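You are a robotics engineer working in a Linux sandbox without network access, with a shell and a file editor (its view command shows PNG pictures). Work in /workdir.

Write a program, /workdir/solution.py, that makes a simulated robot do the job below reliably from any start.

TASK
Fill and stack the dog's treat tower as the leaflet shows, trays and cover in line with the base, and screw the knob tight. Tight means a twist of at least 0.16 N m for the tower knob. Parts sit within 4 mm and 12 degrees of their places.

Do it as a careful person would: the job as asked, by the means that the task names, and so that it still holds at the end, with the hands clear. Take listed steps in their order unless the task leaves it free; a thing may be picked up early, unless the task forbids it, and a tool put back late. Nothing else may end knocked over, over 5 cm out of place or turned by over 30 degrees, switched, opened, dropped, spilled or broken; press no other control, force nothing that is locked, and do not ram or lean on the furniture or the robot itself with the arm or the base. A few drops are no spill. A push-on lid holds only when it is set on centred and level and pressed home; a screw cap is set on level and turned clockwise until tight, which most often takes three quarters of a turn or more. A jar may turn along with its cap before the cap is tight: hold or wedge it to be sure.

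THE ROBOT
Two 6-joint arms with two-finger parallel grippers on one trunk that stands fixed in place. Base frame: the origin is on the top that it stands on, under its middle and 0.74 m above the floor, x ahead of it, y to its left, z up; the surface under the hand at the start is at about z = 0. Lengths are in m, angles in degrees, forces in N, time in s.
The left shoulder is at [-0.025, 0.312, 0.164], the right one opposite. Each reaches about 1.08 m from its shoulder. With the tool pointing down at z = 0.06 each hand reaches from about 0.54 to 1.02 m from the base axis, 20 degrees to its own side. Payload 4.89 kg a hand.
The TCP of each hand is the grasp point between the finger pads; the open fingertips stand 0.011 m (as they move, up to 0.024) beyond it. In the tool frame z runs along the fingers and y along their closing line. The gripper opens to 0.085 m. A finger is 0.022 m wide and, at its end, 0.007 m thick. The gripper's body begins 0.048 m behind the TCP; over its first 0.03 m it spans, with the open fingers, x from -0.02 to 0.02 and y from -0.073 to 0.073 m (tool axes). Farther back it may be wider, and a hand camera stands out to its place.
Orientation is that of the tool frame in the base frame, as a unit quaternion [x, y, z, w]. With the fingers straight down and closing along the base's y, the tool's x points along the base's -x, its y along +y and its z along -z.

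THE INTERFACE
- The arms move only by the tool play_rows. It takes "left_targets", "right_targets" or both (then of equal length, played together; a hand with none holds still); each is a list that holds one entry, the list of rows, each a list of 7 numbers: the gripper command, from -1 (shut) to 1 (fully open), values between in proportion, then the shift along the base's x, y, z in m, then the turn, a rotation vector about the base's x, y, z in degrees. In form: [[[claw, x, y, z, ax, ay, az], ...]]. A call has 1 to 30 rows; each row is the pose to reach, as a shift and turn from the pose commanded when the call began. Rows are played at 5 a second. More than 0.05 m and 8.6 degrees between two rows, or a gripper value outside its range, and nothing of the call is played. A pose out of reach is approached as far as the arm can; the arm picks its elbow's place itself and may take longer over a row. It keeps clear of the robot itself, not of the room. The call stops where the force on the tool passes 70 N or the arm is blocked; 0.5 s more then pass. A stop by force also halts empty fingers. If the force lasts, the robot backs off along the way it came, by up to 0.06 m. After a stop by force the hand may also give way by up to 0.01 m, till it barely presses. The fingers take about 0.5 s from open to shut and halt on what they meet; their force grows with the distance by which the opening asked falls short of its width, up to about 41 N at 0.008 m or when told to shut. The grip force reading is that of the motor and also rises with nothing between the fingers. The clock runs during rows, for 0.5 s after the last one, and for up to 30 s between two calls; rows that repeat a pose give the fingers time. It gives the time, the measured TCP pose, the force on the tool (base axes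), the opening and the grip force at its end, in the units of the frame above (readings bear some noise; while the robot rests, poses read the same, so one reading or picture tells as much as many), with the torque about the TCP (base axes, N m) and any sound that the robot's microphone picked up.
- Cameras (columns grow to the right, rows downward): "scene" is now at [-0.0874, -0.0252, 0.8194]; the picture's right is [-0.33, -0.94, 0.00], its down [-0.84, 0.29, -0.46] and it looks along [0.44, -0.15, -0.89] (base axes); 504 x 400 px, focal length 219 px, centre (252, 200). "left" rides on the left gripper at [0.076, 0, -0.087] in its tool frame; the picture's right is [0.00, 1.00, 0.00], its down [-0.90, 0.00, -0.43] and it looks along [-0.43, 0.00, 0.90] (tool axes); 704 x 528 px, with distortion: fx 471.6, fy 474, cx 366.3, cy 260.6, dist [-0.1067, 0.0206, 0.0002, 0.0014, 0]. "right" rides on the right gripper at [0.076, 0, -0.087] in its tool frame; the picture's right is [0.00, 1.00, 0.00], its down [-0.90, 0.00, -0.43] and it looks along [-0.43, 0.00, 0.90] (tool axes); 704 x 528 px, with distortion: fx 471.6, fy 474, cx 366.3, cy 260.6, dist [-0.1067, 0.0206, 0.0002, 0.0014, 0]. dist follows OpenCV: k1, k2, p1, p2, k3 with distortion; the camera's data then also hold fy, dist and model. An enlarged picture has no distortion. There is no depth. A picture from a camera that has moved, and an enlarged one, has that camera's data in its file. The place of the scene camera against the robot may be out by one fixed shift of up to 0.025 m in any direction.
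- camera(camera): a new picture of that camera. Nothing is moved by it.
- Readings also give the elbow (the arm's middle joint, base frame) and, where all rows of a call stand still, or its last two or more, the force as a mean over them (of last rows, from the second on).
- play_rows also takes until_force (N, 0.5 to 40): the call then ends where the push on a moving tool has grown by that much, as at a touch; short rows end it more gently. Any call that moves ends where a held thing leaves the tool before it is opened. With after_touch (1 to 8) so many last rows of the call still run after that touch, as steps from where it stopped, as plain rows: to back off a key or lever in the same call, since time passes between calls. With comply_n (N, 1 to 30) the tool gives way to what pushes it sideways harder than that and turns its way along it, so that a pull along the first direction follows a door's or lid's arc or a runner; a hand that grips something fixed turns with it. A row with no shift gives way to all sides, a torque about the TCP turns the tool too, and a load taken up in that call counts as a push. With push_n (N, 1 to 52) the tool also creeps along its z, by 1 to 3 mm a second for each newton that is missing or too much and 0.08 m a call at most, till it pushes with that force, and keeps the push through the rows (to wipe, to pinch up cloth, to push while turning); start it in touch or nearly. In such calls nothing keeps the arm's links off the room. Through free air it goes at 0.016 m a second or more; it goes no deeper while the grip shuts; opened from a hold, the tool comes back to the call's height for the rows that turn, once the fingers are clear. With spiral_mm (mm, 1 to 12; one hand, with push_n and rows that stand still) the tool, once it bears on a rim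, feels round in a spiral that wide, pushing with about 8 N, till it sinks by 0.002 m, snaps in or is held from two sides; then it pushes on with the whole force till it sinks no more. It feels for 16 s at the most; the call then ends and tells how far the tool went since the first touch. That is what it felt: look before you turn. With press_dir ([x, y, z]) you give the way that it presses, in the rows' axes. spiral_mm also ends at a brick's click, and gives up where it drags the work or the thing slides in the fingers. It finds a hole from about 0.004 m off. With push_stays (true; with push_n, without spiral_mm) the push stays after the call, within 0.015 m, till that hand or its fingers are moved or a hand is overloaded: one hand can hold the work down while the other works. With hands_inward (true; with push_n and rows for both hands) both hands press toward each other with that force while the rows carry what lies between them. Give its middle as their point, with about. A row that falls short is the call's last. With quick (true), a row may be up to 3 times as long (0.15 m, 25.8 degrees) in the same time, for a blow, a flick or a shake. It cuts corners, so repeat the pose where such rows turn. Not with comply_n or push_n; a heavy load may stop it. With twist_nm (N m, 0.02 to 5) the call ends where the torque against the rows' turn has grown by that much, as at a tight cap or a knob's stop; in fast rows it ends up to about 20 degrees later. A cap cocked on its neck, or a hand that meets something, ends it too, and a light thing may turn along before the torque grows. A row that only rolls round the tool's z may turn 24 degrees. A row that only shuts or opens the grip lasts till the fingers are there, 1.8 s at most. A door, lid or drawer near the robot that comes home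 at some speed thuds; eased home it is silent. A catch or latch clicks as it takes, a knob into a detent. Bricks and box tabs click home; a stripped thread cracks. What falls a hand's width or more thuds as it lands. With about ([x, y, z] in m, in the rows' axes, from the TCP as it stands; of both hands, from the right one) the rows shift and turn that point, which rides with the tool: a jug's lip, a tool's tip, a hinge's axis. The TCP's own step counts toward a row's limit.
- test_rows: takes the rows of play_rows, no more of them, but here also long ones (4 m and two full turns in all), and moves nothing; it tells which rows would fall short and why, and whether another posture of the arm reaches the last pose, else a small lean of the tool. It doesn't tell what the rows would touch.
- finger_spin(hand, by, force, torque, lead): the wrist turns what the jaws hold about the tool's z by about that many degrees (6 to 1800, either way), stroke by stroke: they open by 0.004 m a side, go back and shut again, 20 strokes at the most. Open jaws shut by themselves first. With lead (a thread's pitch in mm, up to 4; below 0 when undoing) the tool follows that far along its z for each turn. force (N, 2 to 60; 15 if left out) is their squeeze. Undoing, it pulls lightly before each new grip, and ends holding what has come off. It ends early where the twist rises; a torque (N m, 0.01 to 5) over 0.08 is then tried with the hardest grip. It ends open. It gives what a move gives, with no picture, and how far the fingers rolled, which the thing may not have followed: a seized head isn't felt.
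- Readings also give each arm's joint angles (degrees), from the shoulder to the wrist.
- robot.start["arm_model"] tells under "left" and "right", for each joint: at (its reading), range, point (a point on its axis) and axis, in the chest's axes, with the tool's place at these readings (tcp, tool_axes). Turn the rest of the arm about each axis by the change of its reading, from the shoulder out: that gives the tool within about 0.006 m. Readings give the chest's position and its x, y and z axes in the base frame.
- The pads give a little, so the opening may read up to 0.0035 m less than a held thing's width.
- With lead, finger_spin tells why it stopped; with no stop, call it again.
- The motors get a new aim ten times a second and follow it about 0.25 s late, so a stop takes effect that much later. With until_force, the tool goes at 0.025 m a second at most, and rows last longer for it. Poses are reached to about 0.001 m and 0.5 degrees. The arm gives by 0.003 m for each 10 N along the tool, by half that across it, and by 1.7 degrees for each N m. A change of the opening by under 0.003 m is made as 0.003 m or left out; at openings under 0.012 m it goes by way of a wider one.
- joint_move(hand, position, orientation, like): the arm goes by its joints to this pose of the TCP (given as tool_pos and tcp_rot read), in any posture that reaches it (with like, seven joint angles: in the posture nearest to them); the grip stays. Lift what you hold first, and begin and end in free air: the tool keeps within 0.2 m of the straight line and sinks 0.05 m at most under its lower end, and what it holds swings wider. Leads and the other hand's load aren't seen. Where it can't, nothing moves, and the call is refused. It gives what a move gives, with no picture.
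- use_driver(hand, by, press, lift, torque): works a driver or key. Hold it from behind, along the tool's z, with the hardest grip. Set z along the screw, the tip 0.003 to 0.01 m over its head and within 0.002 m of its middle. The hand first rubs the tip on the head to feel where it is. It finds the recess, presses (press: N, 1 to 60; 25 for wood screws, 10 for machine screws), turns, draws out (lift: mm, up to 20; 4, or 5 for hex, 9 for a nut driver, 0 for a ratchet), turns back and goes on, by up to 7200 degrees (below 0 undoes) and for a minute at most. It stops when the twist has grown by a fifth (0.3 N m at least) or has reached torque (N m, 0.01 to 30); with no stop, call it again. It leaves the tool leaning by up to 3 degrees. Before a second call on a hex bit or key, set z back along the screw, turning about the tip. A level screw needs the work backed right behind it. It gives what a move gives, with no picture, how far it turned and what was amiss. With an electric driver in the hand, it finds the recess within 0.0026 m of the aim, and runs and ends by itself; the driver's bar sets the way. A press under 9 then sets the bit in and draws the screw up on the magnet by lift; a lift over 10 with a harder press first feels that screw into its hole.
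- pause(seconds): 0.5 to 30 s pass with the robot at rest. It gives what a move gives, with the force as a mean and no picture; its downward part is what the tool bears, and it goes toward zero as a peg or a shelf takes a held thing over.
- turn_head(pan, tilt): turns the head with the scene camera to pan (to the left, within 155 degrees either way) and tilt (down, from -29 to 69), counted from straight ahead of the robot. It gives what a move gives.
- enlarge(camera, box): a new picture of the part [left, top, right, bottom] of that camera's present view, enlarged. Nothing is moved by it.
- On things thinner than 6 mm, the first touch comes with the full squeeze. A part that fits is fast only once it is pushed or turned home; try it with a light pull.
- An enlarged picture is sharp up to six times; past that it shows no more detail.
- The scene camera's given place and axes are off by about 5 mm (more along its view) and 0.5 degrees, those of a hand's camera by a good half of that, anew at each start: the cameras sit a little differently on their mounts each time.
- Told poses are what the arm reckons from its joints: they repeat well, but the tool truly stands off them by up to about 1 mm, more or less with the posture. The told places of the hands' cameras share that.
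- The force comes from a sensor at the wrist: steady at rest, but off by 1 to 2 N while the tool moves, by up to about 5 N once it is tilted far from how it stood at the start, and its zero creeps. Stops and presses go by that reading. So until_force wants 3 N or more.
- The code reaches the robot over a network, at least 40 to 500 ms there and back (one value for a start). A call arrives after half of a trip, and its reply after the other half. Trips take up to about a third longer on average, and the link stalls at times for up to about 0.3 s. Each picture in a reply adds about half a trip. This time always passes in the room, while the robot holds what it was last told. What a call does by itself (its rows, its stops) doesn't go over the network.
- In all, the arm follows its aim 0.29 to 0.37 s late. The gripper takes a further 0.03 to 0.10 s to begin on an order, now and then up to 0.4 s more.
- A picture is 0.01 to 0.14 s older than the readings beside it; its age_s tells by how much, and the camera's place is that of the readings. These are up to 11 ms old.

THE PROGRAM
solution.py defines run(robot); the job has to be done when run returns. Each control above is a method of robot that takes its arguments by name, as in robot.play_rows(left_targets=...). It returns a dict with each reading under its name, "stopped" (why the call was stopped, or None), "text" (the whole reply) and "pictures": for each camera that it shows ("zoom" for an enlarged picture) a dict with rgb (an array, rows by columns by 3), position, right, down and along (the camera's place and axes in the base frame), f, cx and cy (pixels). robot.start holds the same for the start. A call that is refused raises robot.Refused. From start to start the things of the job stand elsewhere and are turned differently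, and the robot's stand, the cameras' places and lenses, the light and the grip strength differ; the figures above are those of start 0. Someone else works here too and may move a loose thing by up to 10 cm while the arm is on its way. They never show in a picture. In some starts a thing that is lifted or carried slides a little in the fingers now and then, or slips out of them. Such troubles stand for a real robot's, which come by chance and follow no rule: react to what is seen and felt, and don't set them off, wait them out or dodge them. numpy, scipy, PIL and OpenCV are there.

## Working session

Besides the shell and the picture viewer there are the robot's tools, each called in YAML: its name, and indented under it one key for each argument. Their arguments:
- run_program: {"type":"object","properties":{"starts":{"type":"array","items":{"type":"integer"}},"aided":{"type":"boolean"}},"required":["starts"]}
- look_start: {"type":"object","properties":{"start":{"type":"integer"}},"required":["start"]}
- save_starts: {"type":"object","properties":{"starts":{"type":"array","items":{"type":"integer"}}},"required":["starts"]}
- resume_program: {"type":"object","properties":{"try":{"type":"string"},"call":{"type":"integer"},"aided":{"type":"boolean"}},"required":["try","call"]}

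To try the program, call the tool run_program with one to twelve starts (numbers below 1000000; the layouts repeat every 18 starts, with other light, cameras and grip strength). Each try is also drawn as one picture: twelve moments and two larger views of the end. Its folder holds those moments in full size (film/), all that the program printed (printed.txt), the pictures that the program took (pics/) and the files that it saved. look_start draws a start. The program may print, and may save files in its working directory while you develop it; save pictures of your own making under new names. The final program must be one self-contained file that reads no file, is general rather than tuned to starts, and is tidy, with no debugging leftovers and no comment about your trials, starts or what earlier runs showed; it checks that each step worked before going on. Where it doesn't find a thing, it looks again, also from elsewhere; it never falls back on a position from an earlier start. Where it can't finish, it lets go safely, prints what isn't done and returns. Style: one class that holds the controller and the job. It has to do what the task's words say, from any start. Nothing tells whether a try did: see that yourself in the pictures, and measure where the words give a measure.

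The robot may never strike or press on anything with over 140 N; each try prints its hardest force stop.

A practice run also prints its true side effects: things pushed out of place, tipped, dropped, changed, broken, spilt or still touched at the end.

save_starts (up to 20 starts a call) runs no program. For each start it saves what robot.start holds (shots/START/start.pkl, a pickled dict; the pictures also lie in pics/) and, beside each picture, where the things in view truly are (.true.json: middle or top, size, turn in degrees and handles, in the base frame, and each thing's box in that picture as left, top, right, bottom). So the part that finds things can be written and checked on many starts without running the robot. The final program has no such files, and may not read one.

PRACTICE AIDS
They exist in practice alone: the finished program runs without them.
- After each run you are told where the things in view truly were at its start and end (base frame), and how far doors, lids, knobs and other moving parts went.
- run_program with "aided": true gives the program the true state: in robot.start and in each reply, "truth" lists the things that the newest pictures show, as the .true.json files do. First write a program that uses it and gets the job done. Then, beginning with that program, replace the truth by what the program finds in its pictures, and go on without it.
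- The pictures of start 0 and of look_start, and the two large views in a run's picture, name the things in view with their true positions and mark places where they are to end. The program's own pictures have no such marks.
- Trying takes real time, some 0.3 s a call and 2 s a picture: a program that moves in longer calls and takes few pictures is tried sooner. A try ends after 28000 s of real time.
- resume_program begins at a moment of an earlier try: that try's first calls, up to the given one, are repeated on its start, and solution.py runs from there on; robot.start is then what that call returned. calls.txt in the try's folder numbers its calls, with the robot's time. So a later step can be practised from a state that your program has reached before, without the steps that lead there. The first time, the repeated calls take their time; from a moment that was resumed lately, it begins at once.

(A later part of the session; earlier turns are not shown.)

```bash
cd /workdir && for s in 120 122 127 128; do echo "=== $s"; grep -E "SPOILT|SKIP|TROUBLE|round|placed treat" runs/037_start$s/log.txt | cut -c1-210 | head -32; done
```

```text
=== 120
116 251s c57 SPOILT [-7.1 -5. ] -41.00 -> [-8.9 -5.4 27. ] -44.30 tilt 0
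119 256s c57 TROUBLE the beige treat is not in its place 43.20 [194.   98.9 223.3]
150 317s c92 round treat 0.80 True 0 True [208.7 100.   47.6] 0.62 | err [-0.4  0.1  0.6] -0.2
164 367s c94 TROUBLE the beige treat didn't lie flat on the table 53.60 [140.9 -10.   90.2]
196 432s c132 round treat 0.92 False 1 False [124.9  -9.9   0.2] 0.75 | err [-0.1  0.3  0.2] -0.5
216 485s c135 placed treat [-0.1  0.6  0. ] -1.16 | err [-0.6 -0.4  0. ] 0.1
233 518s c137 SPOILT [8.7 0. ] 0.00 -> [ 4.5  0.4 17. ] 2.73 tilt 26
236 523s c137 TROUBLE the beige treat is not in its place 43.20 [284.1 207.7 222.6]
269 589s c176 round treat 0.82 True 0 True [275.2 194.6  39.1] 26.41 | err [-0.6 -0.6  1.3] -0.4
274 615s c179 TROUBLE no beige treat lies where one was seen 48.40 [272.8 190.7  95.2]
283 628s c180 placed treat [-5.2  0.2  0. ] 1.53 | err [-0.4 -0.2 -9. ] -1.2
293 650s c182 TROUBLE the left hand didn't get there (stopped in row 8 (left hand): the held thing left the tool; the commanded pose is now the measured one) 0.00 [233.4 446.5 108.4]
336 743s c209 TROUBLE the yellow tray didn't seat on the stack 45.20 [283.3 204.4  88.6]
394 885s c239 TROUBLE the yellow tray didn't seat on the stack 45.20 [210.4 110.9  85.5]
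429 969s c273 round tray 0.77 False 1 False [124.1 -71.    0.1] 0.93 | err [-0.1 -0.  -0.4] -0.1
445 1011s c275 TROUBLE the yellow tray didn't seat on the stack 45.20 [209.5 110.   82.8]
479 1093s c311 round tray 0.80 False 1 False [124.7 -72.    0.4] 1.01 | err [-0.5  0.  -0.1] 0.1
517 1189s c316 SPOILT [-9.2  0. ] 0.00 -> [  0.3   1.4 -15. ] -1.47 tilt 0
520 1193s c316 TROUBLE the red treat is not in its place 43.20 [196.4  91.2 222.8]
553 1259s c356 round treat 0.87 True 0 True [203.8  98.9  63.2] 29.58 | err [ 0.  -0.8  1.1] 0.2
566 1309s c357 TROUBLE the red treat didn't lie flat on the table 53.60 [144.   -9.9  90.1]
599 1374s c397 round treat 0.87 False 1 False [125.9 -10.6   0.9] 1.47 | err [-0.1 -1.4  0.9] -0.2
620 1432s c400 placed treat [ 0.6 -0.6 -0. ] 1.51 | err [ 0.6 -0.2 -0. ] -0.0
638 1471s c402 SPOILT [8.4 0. ] 0.00 -> [ 5.2 -0.5 18. ] -0.29 tilt 27
641 1476s c403 TROUBLE the red treat is not in its place 43.20 [284.6 208.1 222.7]
674 1542s c446 round treat 0.87 True 0 True [274.9 194.8  61.9] 25.98 | err [-0.  -0.3  0.1] -0.1
681 1576s c449 TROUBLE no red treat lies where one was seen 48.40 [270.9 190.9  96.6]
722 1678s c496 TROUBLE no red treat lies where one was seen 70.50 [348.5 199.5 138.4]
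731 1690s c497 placed treat [-0.7 -2.2 -0. ] 8.04 | err [  5.1   1.7 -10. ] 8.3
747 1727s c499 TROUBLE the purple tray didn't seat on the stack 45.20 [278.6 199.9 112.9]
781 1806s c530 round tray 0.79 False 1 False [ 198.6 -211.5   -0.1] 0.49 | err [-0.3  0.4 -0.6] 0.3
798 1851s c532 TROUBLE the purple tray didn't seat on the stack 45.20 [278.5 198.7 113.2]
=== 122
107 213s c57 TROUBLE no beige treat lies where one was seen 48.40 [ 440.1 -373.6   52. ]
139 271s c93 round treat 0.89 False 1 False [ 412.7 -326.4    1.2] 0.47 | err [-1.4  0.6  1.2] 0.1
157 316s c95 SPOILT [-5.2 -2.4] -52.01 -> [-7.2 -1.4 27. ] -53.52 tilt 0
160 320s c96 TROUBLE the beige treat is not in its place 42.40 [218.2 -55.1 223.2]
191 373s c132 round treat 0.91 False 1 True [317.3  55.8  -0.4] 0.51 | err [-2.7  0.8 -0.4] 1.0
191 373s c132 round treat 0.87 True 0 True [213.  -48.5  47.2] 0.09 | err [-2.   0.5  0.2] 0.5
205 421s c135 TROUBLE the beige treat didn't lie flat on the table 74.80 [ 305.1 -264.9   90.3]
236 477s c173 round treat 0.91 False 1 False [ 304.2 -264.6    0.5] 0.40 | err [-1.7  0.4  0.5] 0.5
255 518s c176 placed treat [-0.3 -0.2  0. ] 0.39 | err [-1.8 -0.5  0. ] -0.0
273 545s c179 SPOILT [-9.9  0. ] 0.00 -> [-9.2 -0.5 18. ] 1.56 tilt 28
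276 549s c179 TROUBLE the beige treat is not in its place 42.40 [349.3 -51.6 222.9]
285 558s c180 placed treat [6.9 0.3 0. ] 0.76 | err [ -2.5  -0.2 -10. ] -0.8
301 590s c182 TROUBLE the yellow tray didn't seat on the stack 45.10 [323.3 -51.   89.9]
334 657s c211 round tray 0.94 False 1 False [132.5 179.2   0.5] 0.13 | err [-1.5 -0.8 -0. ] -0.1
353 700s c213 TROUBLE the yellow tray didn't seat on the stack 45.10 [326.7 -50.6  89.1]
386 769s c243 round tray 0.92 False 1 False [131.3 178.9   0.5] 0.23 | err [-1.6 -1.1 -0. ] -0.0
402 806s c245 TROUBLE the yellow tray didn't seat on the stack 45.10 [323.5 -51.8  88.9]
437 880s c278 round tray 0.93 False 1 False [131.1 179.4   0.7] 0.12 | err [-1.9 -0.6  0.2] -0.1
454 920s c280 TROUBLE the yellow tray didn't seat on the stack 45.10 [322.9 -50.9  89.5]
487 992s c314 round tray 0.90 False 1 False [130.3 179.3  -0.3] 0.18 | err [-1.7 -0.7 -0.8] 0.5
505 1041s c316 TROUBLE the yellow tray didn't seat on the stack 45.10 [325.8 -52.6  88.4]
539 1116s c352 round tray 0.96 False 1 False [131.8 180.6   0.5] 0.07 | err [-0.2  0.6 -0. ] 0.1
555 1156s c354 TROUBLE the yellow tray didn't seat on the stack 45.10 [328.5 -51.7  87.8]
589 1224s c382 round tray 0.95 False 1 False [132.5 181.3  -0. ] 0.18 | err [-0.5  0.3 -0.5] 0.1
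625 1293s c386 SPOILT [10.6  0. ] 0.00 -> [  1.2  -0.4 -15. ] 0.86 tilt 0
628 1297s c386 placed treat [5.6 0.9 0. ] -0.28 | err [ -0.6   0.2 -10. ] -0.1
647 1334s c388 SPOILT [9.2 0. ] 0.00 -> [  5.2   1.1 -15. ] -0.57 tilt 0
650 1338s c388 placed treat [5.8 0.7 0. ] -0.15 | err [ -2.4   0.7 -10. ] 0.4
656 1348s c389 TROUBLE no purple tray lies where one was seen 69.60 [ 103.6 -205.5   26.8]
706 1449s c423 TROUBLE the purple tray didn't seat on the stack 45.10 [211.7 -49.1 113.4]
760 1560s c458 TROUBLE the purple tray didn't seat on the stack 45.10 [212.2 -50.3 113.9]
813 1674s c492 TROUBLE the purple tray didn't seat on the stack 45.10 [211.6 -49.3 112.5]
=== 127
117 230s c58 SPOILT [7.5 0. ] 0.00 -> [ 5.9 -0.3 18. ] 1.70 tilt 27
120 234s c59 placed treat [ 2.1  0.4 10. ] 1.20 | err [ 0.5 -4.9 -0.6] -0.5
120 234s c59 TROUBLE the beige treat is not in its place 42.80 [253.   53.2 222.6]
129 244s c60 placed treat [-6.   0.6  0. ] 0.45 | err [  0.3   0.4 -10. ] -1.3
148 282s c62 SPOILT [-2.9  1.7] -58.19 -> [-2.7  1.9 27. ] -58.27 tilt 0
151 286s c62 TROUBLE the beige treat is not in its place 42.80 [ 250.7 -101.9  223.4]
182 340s c96 round treat 0.91 True 0 True [263.8 -93.6  48.2] 0.74 | err [-0.2 -1.5  1.2] 0.0
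195 379s c99 TROUBLE the beige treat didn't lie flat on the table 74.40 [ 314.4 -240.    90. ]
227 437s c138 round treat 0.92 False 1 False [ 313.8 -241.2    1. ] 0.97 | err [-0.2 -1.1  1. ] 0.0
247 483s c140 placed treat [-0.7 -1.2 -0. ] -1.07 | err [-0.7 -0.6 -0. ] 0.2
267 528s c143 TROUBLE the yellow tray didn't seat on the stack 45.30 [267.  -88.3  81.3]
302 607s c174 round tray 0.93 False 1 False [ 72.2 227.6   0.3] 0.27 | err [ 0.1  0.6 -0.2] 0.3
320 655s c177 TROUBLE the yellow tray didn't seat on the stack 45.30 [266.1 -88.6  79.8]
355 733s c207 round tray 0.91 False 1 False [ 71.1 227.5   0.1] 0.17 | err [ 0.1  0.5 -0.4] 0.0
372 775s c209 TROUBLE the yellow tray didn't seat on the stack 45.30 [265.7 -87.9  79.7]
406 851s c240 round tray 0.91 False 1 False [ 70.4 227.1   0.1] 0.23 | err [ 0.4  0.2 -0.4] -0.1
424 898s c243 TROUBLE the yellow tray didn't seat on the stack 45.30 [266.1 -86.4  79.7]
459 979s c276 round tray 0.92 False 1 False [ 69.8 227.3  -0. ] 0.24 | err [-0.2  0.3 -0.5] -0.3
467 998s c278 TROUBLE the yellow tray didn't come up 0.00 [ 21.7 189.2  70.7]
497 1061s c313 round tray 0.91 False 1 False [ 68.8 228.2   0. ] 0.18 | err [-0.2  0.2 -0.5] 0.2
515 1110s c316 TROUBLE the yellow tray didn't seat on the stack 45.30 [266.4 -89.2  79.2]
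550 1189s c346 round tray 0.91 False 1 False [ 69.4 229.5   0.1] 0.24 | err [ 0.3  0.5 -0.4] 0.1
569 1233s c348 TROUBLE the yellow tray didn't seat on the stack 45.30 [266.6 -89.8  79.9]
603 1307s c377 round tray 0.89 False 1 False [ 68.2 229.4   0.3] 0.41 | err [ 0.2  0.4 -0.2] 0.4
621 1354s c379 TROUBLE the yellow tray didn't seat on the stack 45.30 [265.8 -86.4  79.7]
=== 128
122 238s c58 SPOILT [-0.4 -1.3] -18.59 -> [-1.3 -1.1  8. ] 4.63 tilt 0
125 242s c58 placed treat [-0.  -2.9 -0. ] 5.21 | err [ 1.8  1.2 -0. ] 0.6
143 273s c60 SPOILT [-10.6   0. ] 0.00 -> [-8.4  0.7 18. ] 0.68 tilt 28
146 278s c60 placed treat [-7.6 -0.4  0. ] 1.28 | err [  1.1   0.8 -10. ] 0.6
163 318s c62 TROUBLE the yellow tray didn't seat on the stack 45.20 [ 319.6 -118.5   86.6]
196 387s c91 round tray 0.92 False 1 False [102.5 199.5   0.2] 0.23 | err [-0.5 -0.6 -0.3] -0.5
212 423s c93 TROUBLE the yellow tray didn't seat on the stack 45.20 [ 318.5 -116.1   87.8]
245 495s c124 round tray 0.92 False 1 False [103.8 199.6   0.1] 0.09 | err [-0.2 -0.4 -0.4] -0.6
261 534s c126 TROUBLE the yellow tray didn't seat on the stack 45.20 [ 319.4 -118.6   87.7]
294 605s c157 round tray 0.91 False 1 False [104.2 199.9   0.1] 0.09 | err [-0.8 -0.1 -0.4] -0.6
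312 644s c159 TROUBLE the yellow tray didn't seat on the stack 44.90 [320.6 -68.   94. ]
346 716s c189 round tray 0.92 False 1 False [103.7 199.8   0.6] 0.17 | err [-1.3 -1.2  0.1] 0.2
365 762s c191 TROUBLE the yellow tray didn't seat on the stack 45.20 [326.   -4.5  89.9]
399 835s c222 round tray 0.92 False 1 False [106.4 202.2   0.9] 0.31 | err [1.4 1.2 0.4] 0.4
438 917s c228 SPOILT [ 0.2 -1.7] -30.58 -> [-2.1  0.2  8. ] 2.67 tilt 0
441 921s c228 placed treat [-1.3 -1.5 -0. ] 3.52 | err [ 1.8  0.7 -0. ] 0.9
458 949s c230 SPOILT [ 3.2 -7.8] 26.30 -> [  4.   -0.2 -15. ] -0.28 tilt 0
461 953s c230 TROUBLE the red treat is not in its place 42.40 [311.3   6.9 223.1]
497 1040s c278 TROUBLE no red treat lies where one was seen 48.40 [ 477.7 -154.5  141.6]
530 1105s c325 round upright treat 0.68 True 0 True [ 576.7 -155.8   -2.4] 19.60 | err [99.7 12.1  0.9] 21.0
530 1105s c326 round upright treat 0.67 True 0 True [ 575.7 -127.8   -2.5] 19.56 | err [98.7 40.   0.8] 21.2
603 1316s c342 TROUBLE the red treat is nowhere in sight 85.20 [195.6 534.9 270.2]
642 1404s c383 TROUBLE no red treat lies where one was seen 48.40 [ 475.5 -155.8   51.7]
675 1466s c426 round upright treat 0.66 True 0 True [ 569.3 -176.1   -1. ] 5.91 | err [95.1 -8.2  3. ] 20.9
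684 1500s c428 TROUBLE no red treat lies where one was seen 48.40 [ 475.8 -155.    30.1]
718 1564s c473 round upright treat 0.62 True 0 True [ 568.4 -177.3   -1.3] 4.50 | err [94.6 -9.7  2.7] 21.3
731 1610s c477 TROUBLE no red treat lies where one was seen 48.40 [ 466.7 -180.2  140.5]
763 1668s c518 round upright treat 0.73 True 0 True [ 576.8 -100.6   -1.1] 26.31 | err [98.5 67.1  1.7] 21.2
763 1668s c519 round upright treat 0.71 True 0 True [ 575.  -172.6   -2.4] 14.10 | err [99.2 -5.3  1.2] 22.0
763 1668s c520 round upright treat 0.68 True 0 True [ 576.5 -146.7   -1.8] 20.51 | err [99.3 21.3  1.5] 20.8
763 1668s c520 round upright treat 0.67 True 0 True [ 575.6 -122.6   -1.8] 20.49 | err [98.4 45.1  1.4] 21.3
838 1892s c539 TROUBLE the red treat is nowhere in sight 85.20 [195.2 529.9 270.2]
```

```bash
cd /workdir && for s in 121 123 124 125; do echo "=== $s"; grep -E "SPOILT|SKIP|TROUBLE|round|placed treat" runs/037_start$s/log.txt | cut -c1-210 | head -26; done; cat harness.py
```

```text
=== 121
116 262s c59 SPOILT [-3.2  6.5] 41.71 -> [-2.4  4.1  8. ] 0.43 tilt 0
119 267s c59 placed treat [-1.2  4.4  0. ] 0.16 | err [-0.2  1.2  0. ] -0.3
136 301s c61 SPOILT [-0.9 -2.3] 24.64 -> [-0.6 -2.4 18. ] 11.52 tilt 29
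139 306s c61 placed treat [ 3.5  1.5 -0. ] 8.06 | err [ 0.2  0.8 -0. ] -0.5
168 385s c64 TROUBLE no red treat lies where one was seen 48.00 [ 409.3 -501.6   52.1]
201 456s c106 round treat 0.88 False 1 False [ 468.  -530.8    0.5] 0.91 | err [-0.1  1.3  0.5] 0.3
201 456s c106 round treat 0.87 False 0 False [ 481.4 -429.6    0.9] 2.06 | err [0.2 0.6 0.9] -0.0
219 513s c109 SPOILT [-9.4  0. ] 0.00 -> [-8.7 -0.  18. ] 1.48 tilt 28
222 518s c109 TROUBLE the red treat is not in its place 42.80 [ 304.8 -130.2  223.4]
253 583s c152 round treat 0.90 True 0 True [ 305.9 -119.4   62.7] 28.40 | err [-0.7  0.4  0.7] -0.2
267 638s c156 TROUBLE the red treat didn't lie flat on the table 54.00 [ 375.4 -235.3   89.6]
299 706s c196 round treat 0.92 False 1 False [ 394.  -234.4    0.9] 1.33 | err [0.  0.8 0.9] -0.1
318 761s c199 placed treat [ 1.1  0.8 -0. ] -0.94 | err [-0.4  1.  -0. ] -0.4
336 798s c201 SPOILT [-1.3  6.5] 41.91 -> [-1.   4.4  8. ] 0.51 tilt 0
339 803s c201 placed treat [ 1.7 -4.4 -0. ] 0.19 | err [ 0.   0.7 -0. ] -0.3
=== 123
111 229s c56 SPOILT [-7.1 -5.6] -22.92 -> [-6.4 -5.3 27. ] -25.03 tilt 16
114 234s c56 placed treat [-3.8  2.3 -0. ] 3.72 | err [-2.3  0.6 -0. ] -0.2
129 262s c58 SKIP
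136 273s c59 placed treat [-1.8 -0.3 -0. ] 0.09 | err [-2.6 -0.2 -0. ] 0.1
173 344s c63 SPOILT [ 0.2 -5.1] -24.62 -> [ 2.8 -0.6  8. ] 0.89 tilt 0
176 348s c63 placed treat [ 0.7 -0.5 -0. ] 1.00 | err [-2.1  0.2 -0. ] 0.1
196 390s c65 SPOILT [2.1 8.5] 25.44 -> [ 3.1 -0.3 14. ] 7.60 tilt 47
199 395s c65 TROUBLE the red treat is not in its place 42.50 [274.    7.4 223.3]
231 456s c108 round upright treat 0.63 True 0 True [253.1  13.9  50. ] 7.23 | err [-0.9  7.4 -3.1] -7.1
233 478s c113 TROUBLE no hand can take the red treat to its place 85.30 [ 582.9 -320.5  269.9]
265 546s c155 round upright treat 0.61 True 0 True [252.9  14.1  50.2] 6.98 | err [-1.1  7.5 -2.9] -7.1
307 650s c165 TROUBLE the red treat didn't go into its pocket 22.80 [268.9   7.2 110.1]
319 673s c166 placed treat [-2.7 -0.3  0. ] 2.73 | err [ 0.9 -0.5 -6. ] -5.0
=== 124
94 202s c55 TROUBLE the blue tray didn't seat on the stack 45.20 [189.1  93.9  56.6]
129 280s c82 round tray 0.91 False 1 False [ 262.  -424.8    0.4] 0.22 | err [-0.   0.2 -0.1] -0.2
166 362s c87 SKIP
175 375s c87 placed treat [-2.7 -1.1 -0. ] -0.87 | err [-0.3  0.5 -0. ] -0.4
193 406s c89 SPOILT [-5.1  1.8] 34.93 -> [-7.4  2.  27. ] 36.41 tilt 0
196 411s c89 TROUBLE the beige treat is not in its place 42.40 [241.1 -33.5 223. ]
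228 473s c128 round treat 0.90 True 0 True [229.7 -24.7  47.7] 0.91 | err [0.5 1.3 0.7] -0.6
241 519s c132 TROUBLE the beige treat didn't lie flat on the table 72.40 [ 318.4 -156.2   90.1]
273 582s c171 round treat 0.95 False 1 False [ 319.3 -154.6    0.3] 0.73 | err [0.2 1.4 0.3] -0.3
293 630s c173 placed treat [-2.6  0.1 -0. ] 0.61 | err [ 0.   1.2 -0. ] 0.2
331 715s c179 SPOILT [6.8 0. ] 0.00 -> [ -3.  -1. -15.] -0.68 tilt 0
334 719s c179 placed treat [6.9 0.3 9.8] -0.24 | err [ 0.4  0.4 -0. ] 0.4
334 719s c179 TROUBLE the red treat is not in its place 42.40 [187.3  97.2 223.4]
342 728s c181 placed treat [7.2 0.1 9.8] -0.36 | err [ 0.5  0.2 -0.1] 0.3
348 743s c184 TROUBLE no red treat lies where one was seen 48.40 [193.6  81.1  93.9]
357 755s c186 placed treat [ 6.7 -0.   9.6] -0.49 | err [-0.1  0.4 -0.1] 0.2
391 831s c192 placed treat [ 1.   1.2 -0. ] -0.99 | err [ 0.5  0.2 -0. ] -0.3
410 872s c194 SPOILT [-3.9  4.3] -37.76 -> [  1.3   0.2 -15. ] 0.44 tilt 0
413 876s c194 TROUBLE the red treat is not in its place 42.40 [221.1 -36.8 223.1]
456 979s c244 TROUBLE no red treat lies where one was seen 48.40 [ 352.2 -307.5   51.8]
494 1072s c292 TROUBLE no red treat lies where one was seen 48.40 [ 351.4 -308.3   51.5]
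533 1171s c340 TROUBLE no red treat lies where one was seen 48.40 [ 354.8 -306.2   51.4]
571 1255s c379 TROUBLE no red treat lies where one was seen 48.40 [ 371.3 -292.1   50.2]
612 1350s c421 TROUBLE no red treat lies where one was seen 48.40 [ 352.  -307.3   51.7]
653 1455s c465 TROUBLE no red treat lies where one was seen 48.40 [ 352.2 -308.5   51.9]
693 1549s c510 TROUBLE no red treat lies where one was seen 48.40 [ 373.6 -292.    52. ]
=== 125
118 262s c59 SPOILT [-0.1 -2.2] 19.53 -> [-1.6  0.6  8. ] 9.85 tilt 0
121 267s c59 placed treat [-2.2 -0.2 -0. ] 9.27 | err [ 0.3 -1.  -0. ] -0.6
138 300s c61 SPOILT [4.6 7.4] -29.50 -> [ 1.9  5.8 20. ] -41.02 tilt 40
141 305s c61 TROUBLE the beige treat is not in its place 42.90 [333.  115.4 223.5]
183 398s c98 TROUBLE no beige treat lies where one was seen 48.40 [456.8 203.9 141.5]
228 506s c140 TROUBLE no beige treat lies where one was seen 48.40 [439.  176.7 140.2]
261 578s c178 round upright treat 0.60 True 0 True [412.9 289.5  16.8] 13.33 | err [-32.3  98.3  20.5] 31.2
265 598s c179 TROUBLE no beige upright treat lies where one was seen 70.40 [421.5 297.7  72.4]
298 668s c215 round upright treat 0.62 True 0 True [411.7 309.2  18.2] 6.82 | err [-34.9 118.5  22.1] 31.5
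302 697s c216 TROUBLE the beige upright treat is not where it was seen 70.00 [420.3 309.5  73.1]
305 702s c216 TROUBLE the grey base is nowhere in sight 84.00 [420.5 309.8  90. ]
308 706s c217 TROUBLE the grey base is nowhere in sight 84.00 [420.6 309.7  89.9]
311 710s c217 TROUBLE the grey base is nowhere in sight 84.00 [420.5 309.5  90.7]
import sys,os,time,pickle,traceback; sys.path.insert(0,'/workdir')
from tower import *
np.set_printoptions(precision=1,suppress=True,linewidth=200)
class Spy:
    def __init__(s,r): s._r=r; s.start=r.start; s.Refused=r.Refused; s.n=0; s.t=0; s.truth=None; s.shots=[]
    def __getattr__(s,name):
        f=getattr(s._r,name)
        def g(**k):
            r=f(**k); s.n+=1; s.t=r.get('time_s',s.t)
            if r.get('truth') and r.get('pictures') and 'zoom' not in r['pictures']: s.truth=r['truth']
            return r
        return g
class Dev(TreatTower):
    def note(self,*w,part=None):
        w=['%.2f'%x if isinstance(x,float) else str(tuple(round(float(y),3) if not isinstance(y,str) else y for y in x)) if isinstance(x,tuple) else str(x) for x in w]
        if part and self.robot.truth:
            k,P=part; c=self.apply(P,[(0,0,SIZE[k][2]/2 if k!='base' else 0.0765)])[0]
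            ts=[t for t in self.robot.truth if k.split()[-1] in t['name']]
            if ts:
                t=min(ts,key=lambda t:np.linalg.norm(c-t['centre']))
                w.append('| err %s %.1f'%((c-t['centre'])*1e3,self.wrap(self.yaw(P)-t['yaw'],SYMMETRY[k])))
        with open('log.txt','a') as f: f.write('%d %.0fs c%.0f '%(self.robot.n,self.robot.t,time.process_time())+' '.join(w)+'\n')
    def look(self,camera):
        v=super().look(camera)
        self.robot.shots.append(dict(n=self.robot.n,camera=camera,pose=v.pose,told=v.told,fingers=v.own,matrix=v.matrix,dist=v.dist,base=self.base,height=self.height,
            held=None if self.held is None else dict(vars(self.held)),tool=self.tool(camera) if camera in SIDE else None,truth=self.robot.truth))
        return v
    def snap(self,tag):
        import copy
        self.saves=getattr(self,'saves',{}); self.saves[self.robot.n]=copy.deepcopy({k:v for k,v in vars(self).items() if k not in('robot','state','outlines','saves')})
        self.note('SNAP',tag)
    def do(self,step,again):
        if not again: self.snap(step.colour+' '+step.kind)
        return super().do(step,again)
    drop_at=None; drops=0
    def carry(self,plan):
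        S=int(os.getcwd().split('start')[-1]) if 'start' in os.getcwd() else int(os.environ.get('S',0))
        if not hasattr(self,'dr'): self.dr=np.random.default_rng(S)
        self.drop_at=int(self.dr.integers(8,45)) if 1000<=S<5000 and self.dr.uniform()<0.4 and len(self.todo[0].failed)<2 else None
        return super().carry(plan)
    def play(self,hand,tools,**o):
        if self.drop_at is not None and self.held is not None and not o and self.opening[hand]==0:
            k=self.drop_at; self.drop_at-=len(tools)
            if self.drop_at<0:
                self.drop_at=None
                if k: super().play(hand,tools[:k])
                P=self.tool(hand)@self.held.pose
                self.grip(hand,self.width(hand)+0.005); self.grip(hand,0.0); self.look(hand)
                ts=[(t['name'],t['centre'],t['yaw'],t['tilt']) for t in self.robot.truth if self.held.kind in t['name'] and (self.held.colour in t['name'] or self.held.kind in('knob','washer'))]
                self.note('DROP',self.held.kind,P[:3,3]*1e3,'rel base',(np.linalg.inv(self.base)@P)[:2,3]*1e3,'h %.3f'%self.height,ts)
                return 'dropped'
        return super().play(hand,tools,**o)
    def get_bearings(self):
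        super().get_bearings()
        if self.leaflet is None: self.note('NO LEAFLET'); return
        v=self.look('scene'); card=self.leaflet@self.pose(yaw=90,pitch=np.degrees(np.arctan2(.185,.265)))
        c=self.project(v,self.apply(card,[(0,u,w) for u in(-.22,.22) for w in(0,.33)]))
        box=np.clip([c.min(0),c.max(0)],0,v.rgb.shape[1::-1]).astype(int)
        cv2.imwrite('leaflet.png',self.robot.enlarge(camera='scene',box=box.ravel().tolist())['pictures']['zoom']['rgb'][...,::-1])
    def resumed(self): self.build(); self.park_both()
    def dump(self):
        keep={k:v for k,v in vars(self).items() if k not in('robot','state','outlines','saves')}
        pickle.dump(dict(shots=self.robot.shots,me=keep,saves=getattr(self,'saves',None)),open('dev.pkl','wb'))
def run(robot):
    T=Dev(Spy(robot))
    try:
        if robot.start['time_s']>1:
            import glob
            r,n=open('/workdir/resume.txt').read().split()[:2]
            D=pickle.load(open(f'/workdir/runs/{r}/dev.pkl','rb'))
            T.robot.n=int(n); vars(T).update(D['saves'][int(n)]); T.resumed()
        else: T.run()
    except Exception: 
        T.note(traceback.format_exc()); print(traceback.format_exc().splitlines()[-1])
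    T.dump()
```

```bash
cd /workdir && cat src/1_arm.py
```

```text
    # ---------------------------------------------------------------- the arms and the room

    def joints(self, hand, tools):
        """The arm's posture, elbow up, for each of the tool poses."""
        side, up = SIDE[hand], np.array([0.0, 0.0, 1.0])
        shoulder = self.foot[hand] + SHOULDER_Z * up
        wrist = tools[:, :3, 3] - HAND_LENGTH * tools[:, :3, 2] - shoulder
        radius = np.hypot(wrist[:, 0], wrist[:, 1])
        heading = np.arctan2(wrist[:, 1], wrist[:, 0]) - side * np.arcsin(np.minimum(WRIST_ASIDE / radius, 1))
        ahead = np.stack([np.cos(heading), np.sin(heading), 0 * heading], 1)
        aside = side * np.cross(up, ahead)
        link = side * np.cross(tools[:, :3, 2], aside)
        spread = np.linalg.norm(link, axis=1)
        link /= spread[:, None]
        forearm_end = wrist - WRIST_LINK * link - WRIST_ASIDE * aside
        along, height = np.sum(forearm_end * ahead, 1), forearm_end[:, 2]
        bend = np.arccos(np.clip((along**2 + height**2 - UPPER_ARM**2 - FOREARM**2) / (2 * UPPER_ARM * FOREARM), -1, 1))
        lift = np.arctan2(along, height) - np.arctan2(FOREARM * np.sin(bend), UPPER_ARM + FOREARM * np.cos(bend))
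        elbow = UPPER_ARM * (np.sin(lift)[:, None] * ahead + np.cos(lift)[:, None] * up)
        roll = np.degrees(np.arctan2(np.sum(link * tools[:, :3, 1], 1), -np.sum(link * tools[:, :3, 0], 1)))
        valid = (radius > WRIST_ASIDE + 0.02) & (np.abs(np.degrees(bend) - 88) < 72)
        valid &= (np.abs(roll) < 164) & (spread > 0.6)
        return SimpleNamespace(shoulder=shoulder + 0 * elbow, elbow=shoulder + elbow, wrist=shoulder + forearm_end,
                               aside=aside, link=link, heading=np.degrees(heading), roll=roll, valid=valid)

    def bent(self, hand, tools, angles):
        """Where tool poses go if the wrist's first two joints stand off by small angles."""
        arm = self.joints(hand, tools)
        wrist = arm.wrist + WRIST_ASIDE * arm.aside
        turn = Rotation.from_rotvec(angles[0] * arm.aside + angles[1] * arm.link)
        moves = np.tile(np.eye(4), (len(tools), 1, 1))
        moves[:, :3, :3], moves[:, :3, 3] = turn.as_matrix(), wrist - turn.apply(wrist)
        return moves @ tools

    def arm_spheres(self, hand, arm):
        """Spheres (x, y, z, radius) round the arm's links: those near the trunk, and the outer ones."""
        def chain(start, end, count, radius):
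            centres = np.linspace(start, end, count, axis=1)
            return np.concatenate([centres, np.full((*centres.shape[:2], 1), radius)], 2)

        foot, aside = self.foot[hand] + 0 * arm.shoulder, arm.aside
        inner = (chain(foot + [0, 0, 0.01], foot + [0, 0, 0.075], 3, 0.08),
                 chain(foot + [0, 0, 0.1], arm.shoulder + [0, 0, 0.02], 4, 0.064),
                 chain(arm.shoulder + 0.05 * aside, arm.shoulder + 0.16 * aside, 4, 0.068),
                 chain(arm.shoulder + 0.138 * aside, arm.elbow + 0.138 * aside, 10, 0.056))
        outer = (chain(arm.elbow + 0.16 * aside, arm.elbow + 0.01 * aside, 4, 0.068),
                 chain(arm.elbow + 0.007 * aside, arm.wrist + 0.007 * aside, 9, 0.048),
                 chain(arm.wrist - 0.02 * aside, arm.wrist + 0.07 * aside, 3, 0.047),
                 chain(arm.wrist + WRIST_ASIDE * aside - 0.025 * arm.link,
                       arm.wrist + WRIST_ASIDE * aside + WRIST_LINK * arm.link, 4, 0.047))
        return np.concatenate(inner, 1), np.concatenate(outer, 1)

    def hand_spheres(self, opening, load=None):
        """Spheres round the wrist, the hand's camera and plug, the fingers and the load, in the tool frame."""
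        tip, half = np.interp(opening, *FINGERTIP), min(opening, FULL_OPENING) / 2
        spheres = [(0, 0, z, 0.042) for z in (-0.27, -0.21, -0.18, -0.15, -0.12)]
        spheres += [(0, 0, -0.075, 0.028), (0.082, 0, -0.095, 0.021), (0.052, 0, -0.112, 0.014),
                    (-0.043, 0, -0.088, 0.019), (-0.043, 0, -0.103, 0.019)]
        for side in (-1, 1):
            spheres += [(0, side * 0.049, -0.07, 0.022), (0, side * (half + 0.014), tip - 0.054, 0.019),
                        (0, side * (half + 0.005), tip - 0.028, 0.013)]
            spheres += [(x, side * (half + 0.004), tip - 0.007, 0.007) for x in (-0.006, 0.006)]
        if load is not None:
            length, width, height = SIZE[load.kind]
            radius = height / 2
            xs = np.linspace(radius - length / 2, length / 2 - radius, int(length / 0.025) + 1)
            centres = [(x, side * (width / 2 - radius), radius) for x in xs for side in (-1, 1)]
            spheres += [(*centre, radius) for centre in self.apply(load.pose, centres)]
        return np.array(spheres, float)

    def box(self, frame, length, width, bottom, top):
        """A box that stands on a frame's origin, as its middle's pose and its half size."""
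        return frame @ self.pose(z=(bottom + top) / 2), np.array([length, width, top - bottom]) / 2

    @staticmethod
    def outside(points, box):
        """How far each point is from a box."""
        middle, half = box
        return np.linalg.norm(np.maximum(np.abs((points - middle[:3, 3]) @ middle[:3, :3]) - half, 0), axis=1)

    def part_box(self, kind, pose):
        return self.box(pose, *SIZE[kind][:2], 0, SIZE[kind][2])

    def tower_boxes(self, base=None):
        """The base, the stack, and the post's two parts."""
        base = self.base if base is None else base
        if base is None:
            return []
        return [self.part_box("base", base), self.box(base, *SIZE["tray"][:2], 0, self.height),
                self.box(base, 0.020, 0.020, 0, POST_SHOULDER), self.box(base, 0.012, 0.012, 0, POST_TOP)]

    def fixed_boxes(self):
        """The head with its mast, and the leaflet with its prop."""
        boxes = [self.box(self.pose(), 0.092, 0.092, 0, 0.06), self.box(self.pose(x=-0.012), 0.17, 0.058, 0.06, 0.11),
                 self.box(self.pose(x=0.015, pitch=-13), 0.058, 0.058, 0, 0.8),
                 self.box(self.pose(x=-0.15), 0.2, 0.18, 0.69, 0.96)]
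        if self.leaflet is not None:
            width, depth, height = SIZE["leaflet"]
            card = self.leaflet @ self.pose(yaw=90, pitch=np.degrees(np.arctan2(depth, height))) @ self.pose(x=0.08)
            boxes += [self.box(card, 0.18, width + 0.03, 0, np.hypot(depth, height) + 0.02)]
        return boxes

    def clearance(self, hand, tools, opening, load=None, boxes=(), floor=-np.inf):
        """The least room that the arm, its hand and the load have over these tool poses; negative if out of reach.

        Besides the robot, the walls and the leaflet, it counts the given boxes and a level floor."""
        arm = self.joints(hand, tools)
        if not arm.valid.all():
            return -1.0

        def gap(a, b):
            squares = (np.sum(a[..., :3] ** 2, -1)[..., None] + np.sum(b[..., :3] ** 2, -1)[..., None, :]
                       - 2 * a[..., :3] @ np.swapaxes(b[..., :3], -1, -2))
            return (np.sqrt(np.abs(squares)) - a[..., 3, None] - b[..., None, :, 3]).min()

        def whole(name, posture, poses, spheres):
            radii = np.broadcast_to(spheres[:, 3:], (len(poses), len(spheres), 1))
            return (*self.arm_spheres(name, posture), np.concatenate([self.apply(poses, spheres[:, :3]), radii], 2))

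        inner, outer, tool = whole(hand, arm, tools, self.hand_spheres(opening, load))
        other = self.other(hand)
        rest = self.rest[other][None]
        neighbour = np.concatenate(whole(other, self.joints(other, rest), rest, self.hand_spheres(FULL_OPENING)), 1)
        moving = np.concatenate([inner[:, 7:], outer, tool], 1).reshape(-1, 4)
        gaps = [gap(moving, neighbour[0]) - 0.024, gap(np.concatenate([outer[:, -4:], tool], 1), inner) - 0.014,
                gap(tool[:, 3:], outer[:, 4:13]), (moving[:, 2] - moving[:, 3]).min() - floor,
                (tool[:, :11, 2] - tool[:, :11, 3]).min(), (tool[:, 15, 2] - tool[:, 15, 3]).min(),
                self.table[1, 0] - (moving[:, 0] + moving[:, 3]).max(),
                (moving[:, 1] - moving[:, 3]).min() - self.table[0, 1] + 0.17]
        gaps += [(self.outside(moving[:, :3], box) - moving[:, 3]).min() for box in (*self.fixed_boxes(), *boxes)]
        self.gaps = np.array(gaps)  # DEV
        return float(min(gaps))

    def room_in(self, hand, tool, opening, load=None):
        """The room that the arm has in one pose, the tower counted in."""
        return self.clearance(hand, tool[None], opening, load, self.tower_boxes())

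    def to_polar(self, hand, tool):
        """A tool pose as bearing and distance from the arm's foot, height, yaw against the bearing, and lean."""
        x, y, z = tool[:3, 3] - self.foot[hand]
        bearing = np.degrees(np.arctan2(y, x)) + 90 * -SIDE[hand]
        bearing = self.wrap(bearing) + 90 * SIDE[hand]
        axis = np.cross(DOWN[:3, 2], tool[:3, 2])
        lean = axis / np.sinc(np.arccos(np.clip(-tool[2, 2], -1, 1)) / np.pi)
        yaw = self.yaw(self.nudge([0, 0, 0, *-lean]) @ tool @ DOWN)
        arm = self.joints(hand, tool[None])
        expected = self.wrap(arm.heading[0] - bearing) - arm.roll[0]
        turn = expected + self.wrap(yaw - bearing - expected)
        return np.array([bearing, np.hypot(x, y), z, turn, *np.degrees(self.pose(yaw=-yaw)[:2, :3] @ lean)])

    def from_polar(self, hand, polar):
        bearing, radius, z, turn = polar[:, :4].T
        lean = Rotation.from_rotvec(np.c_[polar[:, 4:], 0 * z], degrees=True)
        tools = np.tile(np.eye(4), (len(polar), 1, 1))
        tools[:, :3, :3] = (Rotation.from_rotvec(np.outer(bearing + turn, [0, 0, 1]), degrees=True) * lean).as_matrix()
        bearing = np.radians(bearing)
        tools[:, :3, 3] = self.foot[hand] + np.c_[radius * np.cos(bearing), radius * np.sin(bearing), z]
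        return tools @ DOWN

    @staticmethod
    def polar_length(a, b):
        """The length of a move in metres, where turning counts as the way that takes as long."""
        bearing, radius, z, turn, *lean = np.moveaxis(b - a, -1, 0)
        arc = np.radians(bearing) * np.maximum(a[..., 1], b[..., 1])
        return np.linalg.norm([arc, radius, z, 0.005 * (bearing + turn), *np.multiply(0.005, lean)], axis=0)

    def route(self, hand, start, goal, opening, load=None):
        """The corners, in polar form, of a clear way between two tool poses; None if there is none."""
        def room(tools):
            return self.clearance(hand, tools, opening, load, self.tower_boxes(), floor=0.022)

        def clear(i, j):
            if (i, j) not in checked:
                between = np.linspace(stops[i], stops[j], int(costs[i, j] / 0.015) + 1)
                checked[i, j] = room(self.from_polar(hand, between))
            return checked[i, j] >= min(wanted, rooms[i] - 0.001, rooms[j] - 0.001)

        first, last = self.to_polar(hand, start), self.to_polar(hand, goal)
        stops, rooms, checked = [first, last], [room(start[None]), room(goal[None])], {}
        if min(rooms) < -0.5:
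            return None
        low, top = sorted((first[2], last[2]))
        for spread, wanted in ((0, 0.014), (1, 0.014), (1, 0.014), (0.5, 0.008), (1, 0.008), (2, 0.008)):
            vias = np.array([np.r_[end[0], end[1] + out, z, end[3:]] for end in (first, last)
                             for out in (0, -0.08, 0.08) for z in (end[2] + 0.01, end[2] + 0.05, top, top + 0.1)])
            if spread:
                vias = first + self.random.uniform(-0.3, 1.3, (60, 6)).clip(0, 1) * (last - first)
                vias += self.random.normal(size=(60, 6)) * spread * [12, 0.07, 0, 25, 0, 0]
                vias[:, 2] = self.random.uniform(low, top + 0.1 * spread, 60)
            for via, tool in zip(vias, self.from_polar(hand, vias)):
                if room(tool[None]) > 0.015:
                    stops, rooms = stops + [via], rooms + [0.015]
            costs = self.polar_length(np.array(stops)[:, None], np.array(stops)) + 0.04
            while (before := dijkstra(costs, indices=1, return_predecessors=True)[1])[0] >= 0:
                way = [0]
                while way[-1] != 1:
                    way.append(before[way[-1]])
                blocked = next((leg for leg in zip(way, way[1:]) if not clear(*leg)), None)
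                if blocked is None:
                    return [stops[index] for index in way]
                costs[blocked] = costs[blocked[::-1]] = 0
        return None

    def park_pose(self, hand):
        """High over the arm's foot, where the arm is out of the other's way and hides little of the table."""
        return self.from_polar(hand, np.array([[SIDE[hand] * 124.0, 0.22, 0.70, SIDE[hand] * -40.0, 0, 0]]))[0]

    @staticmethod
    def other(hand):
        return "left" if hand == "right" else "right"
```

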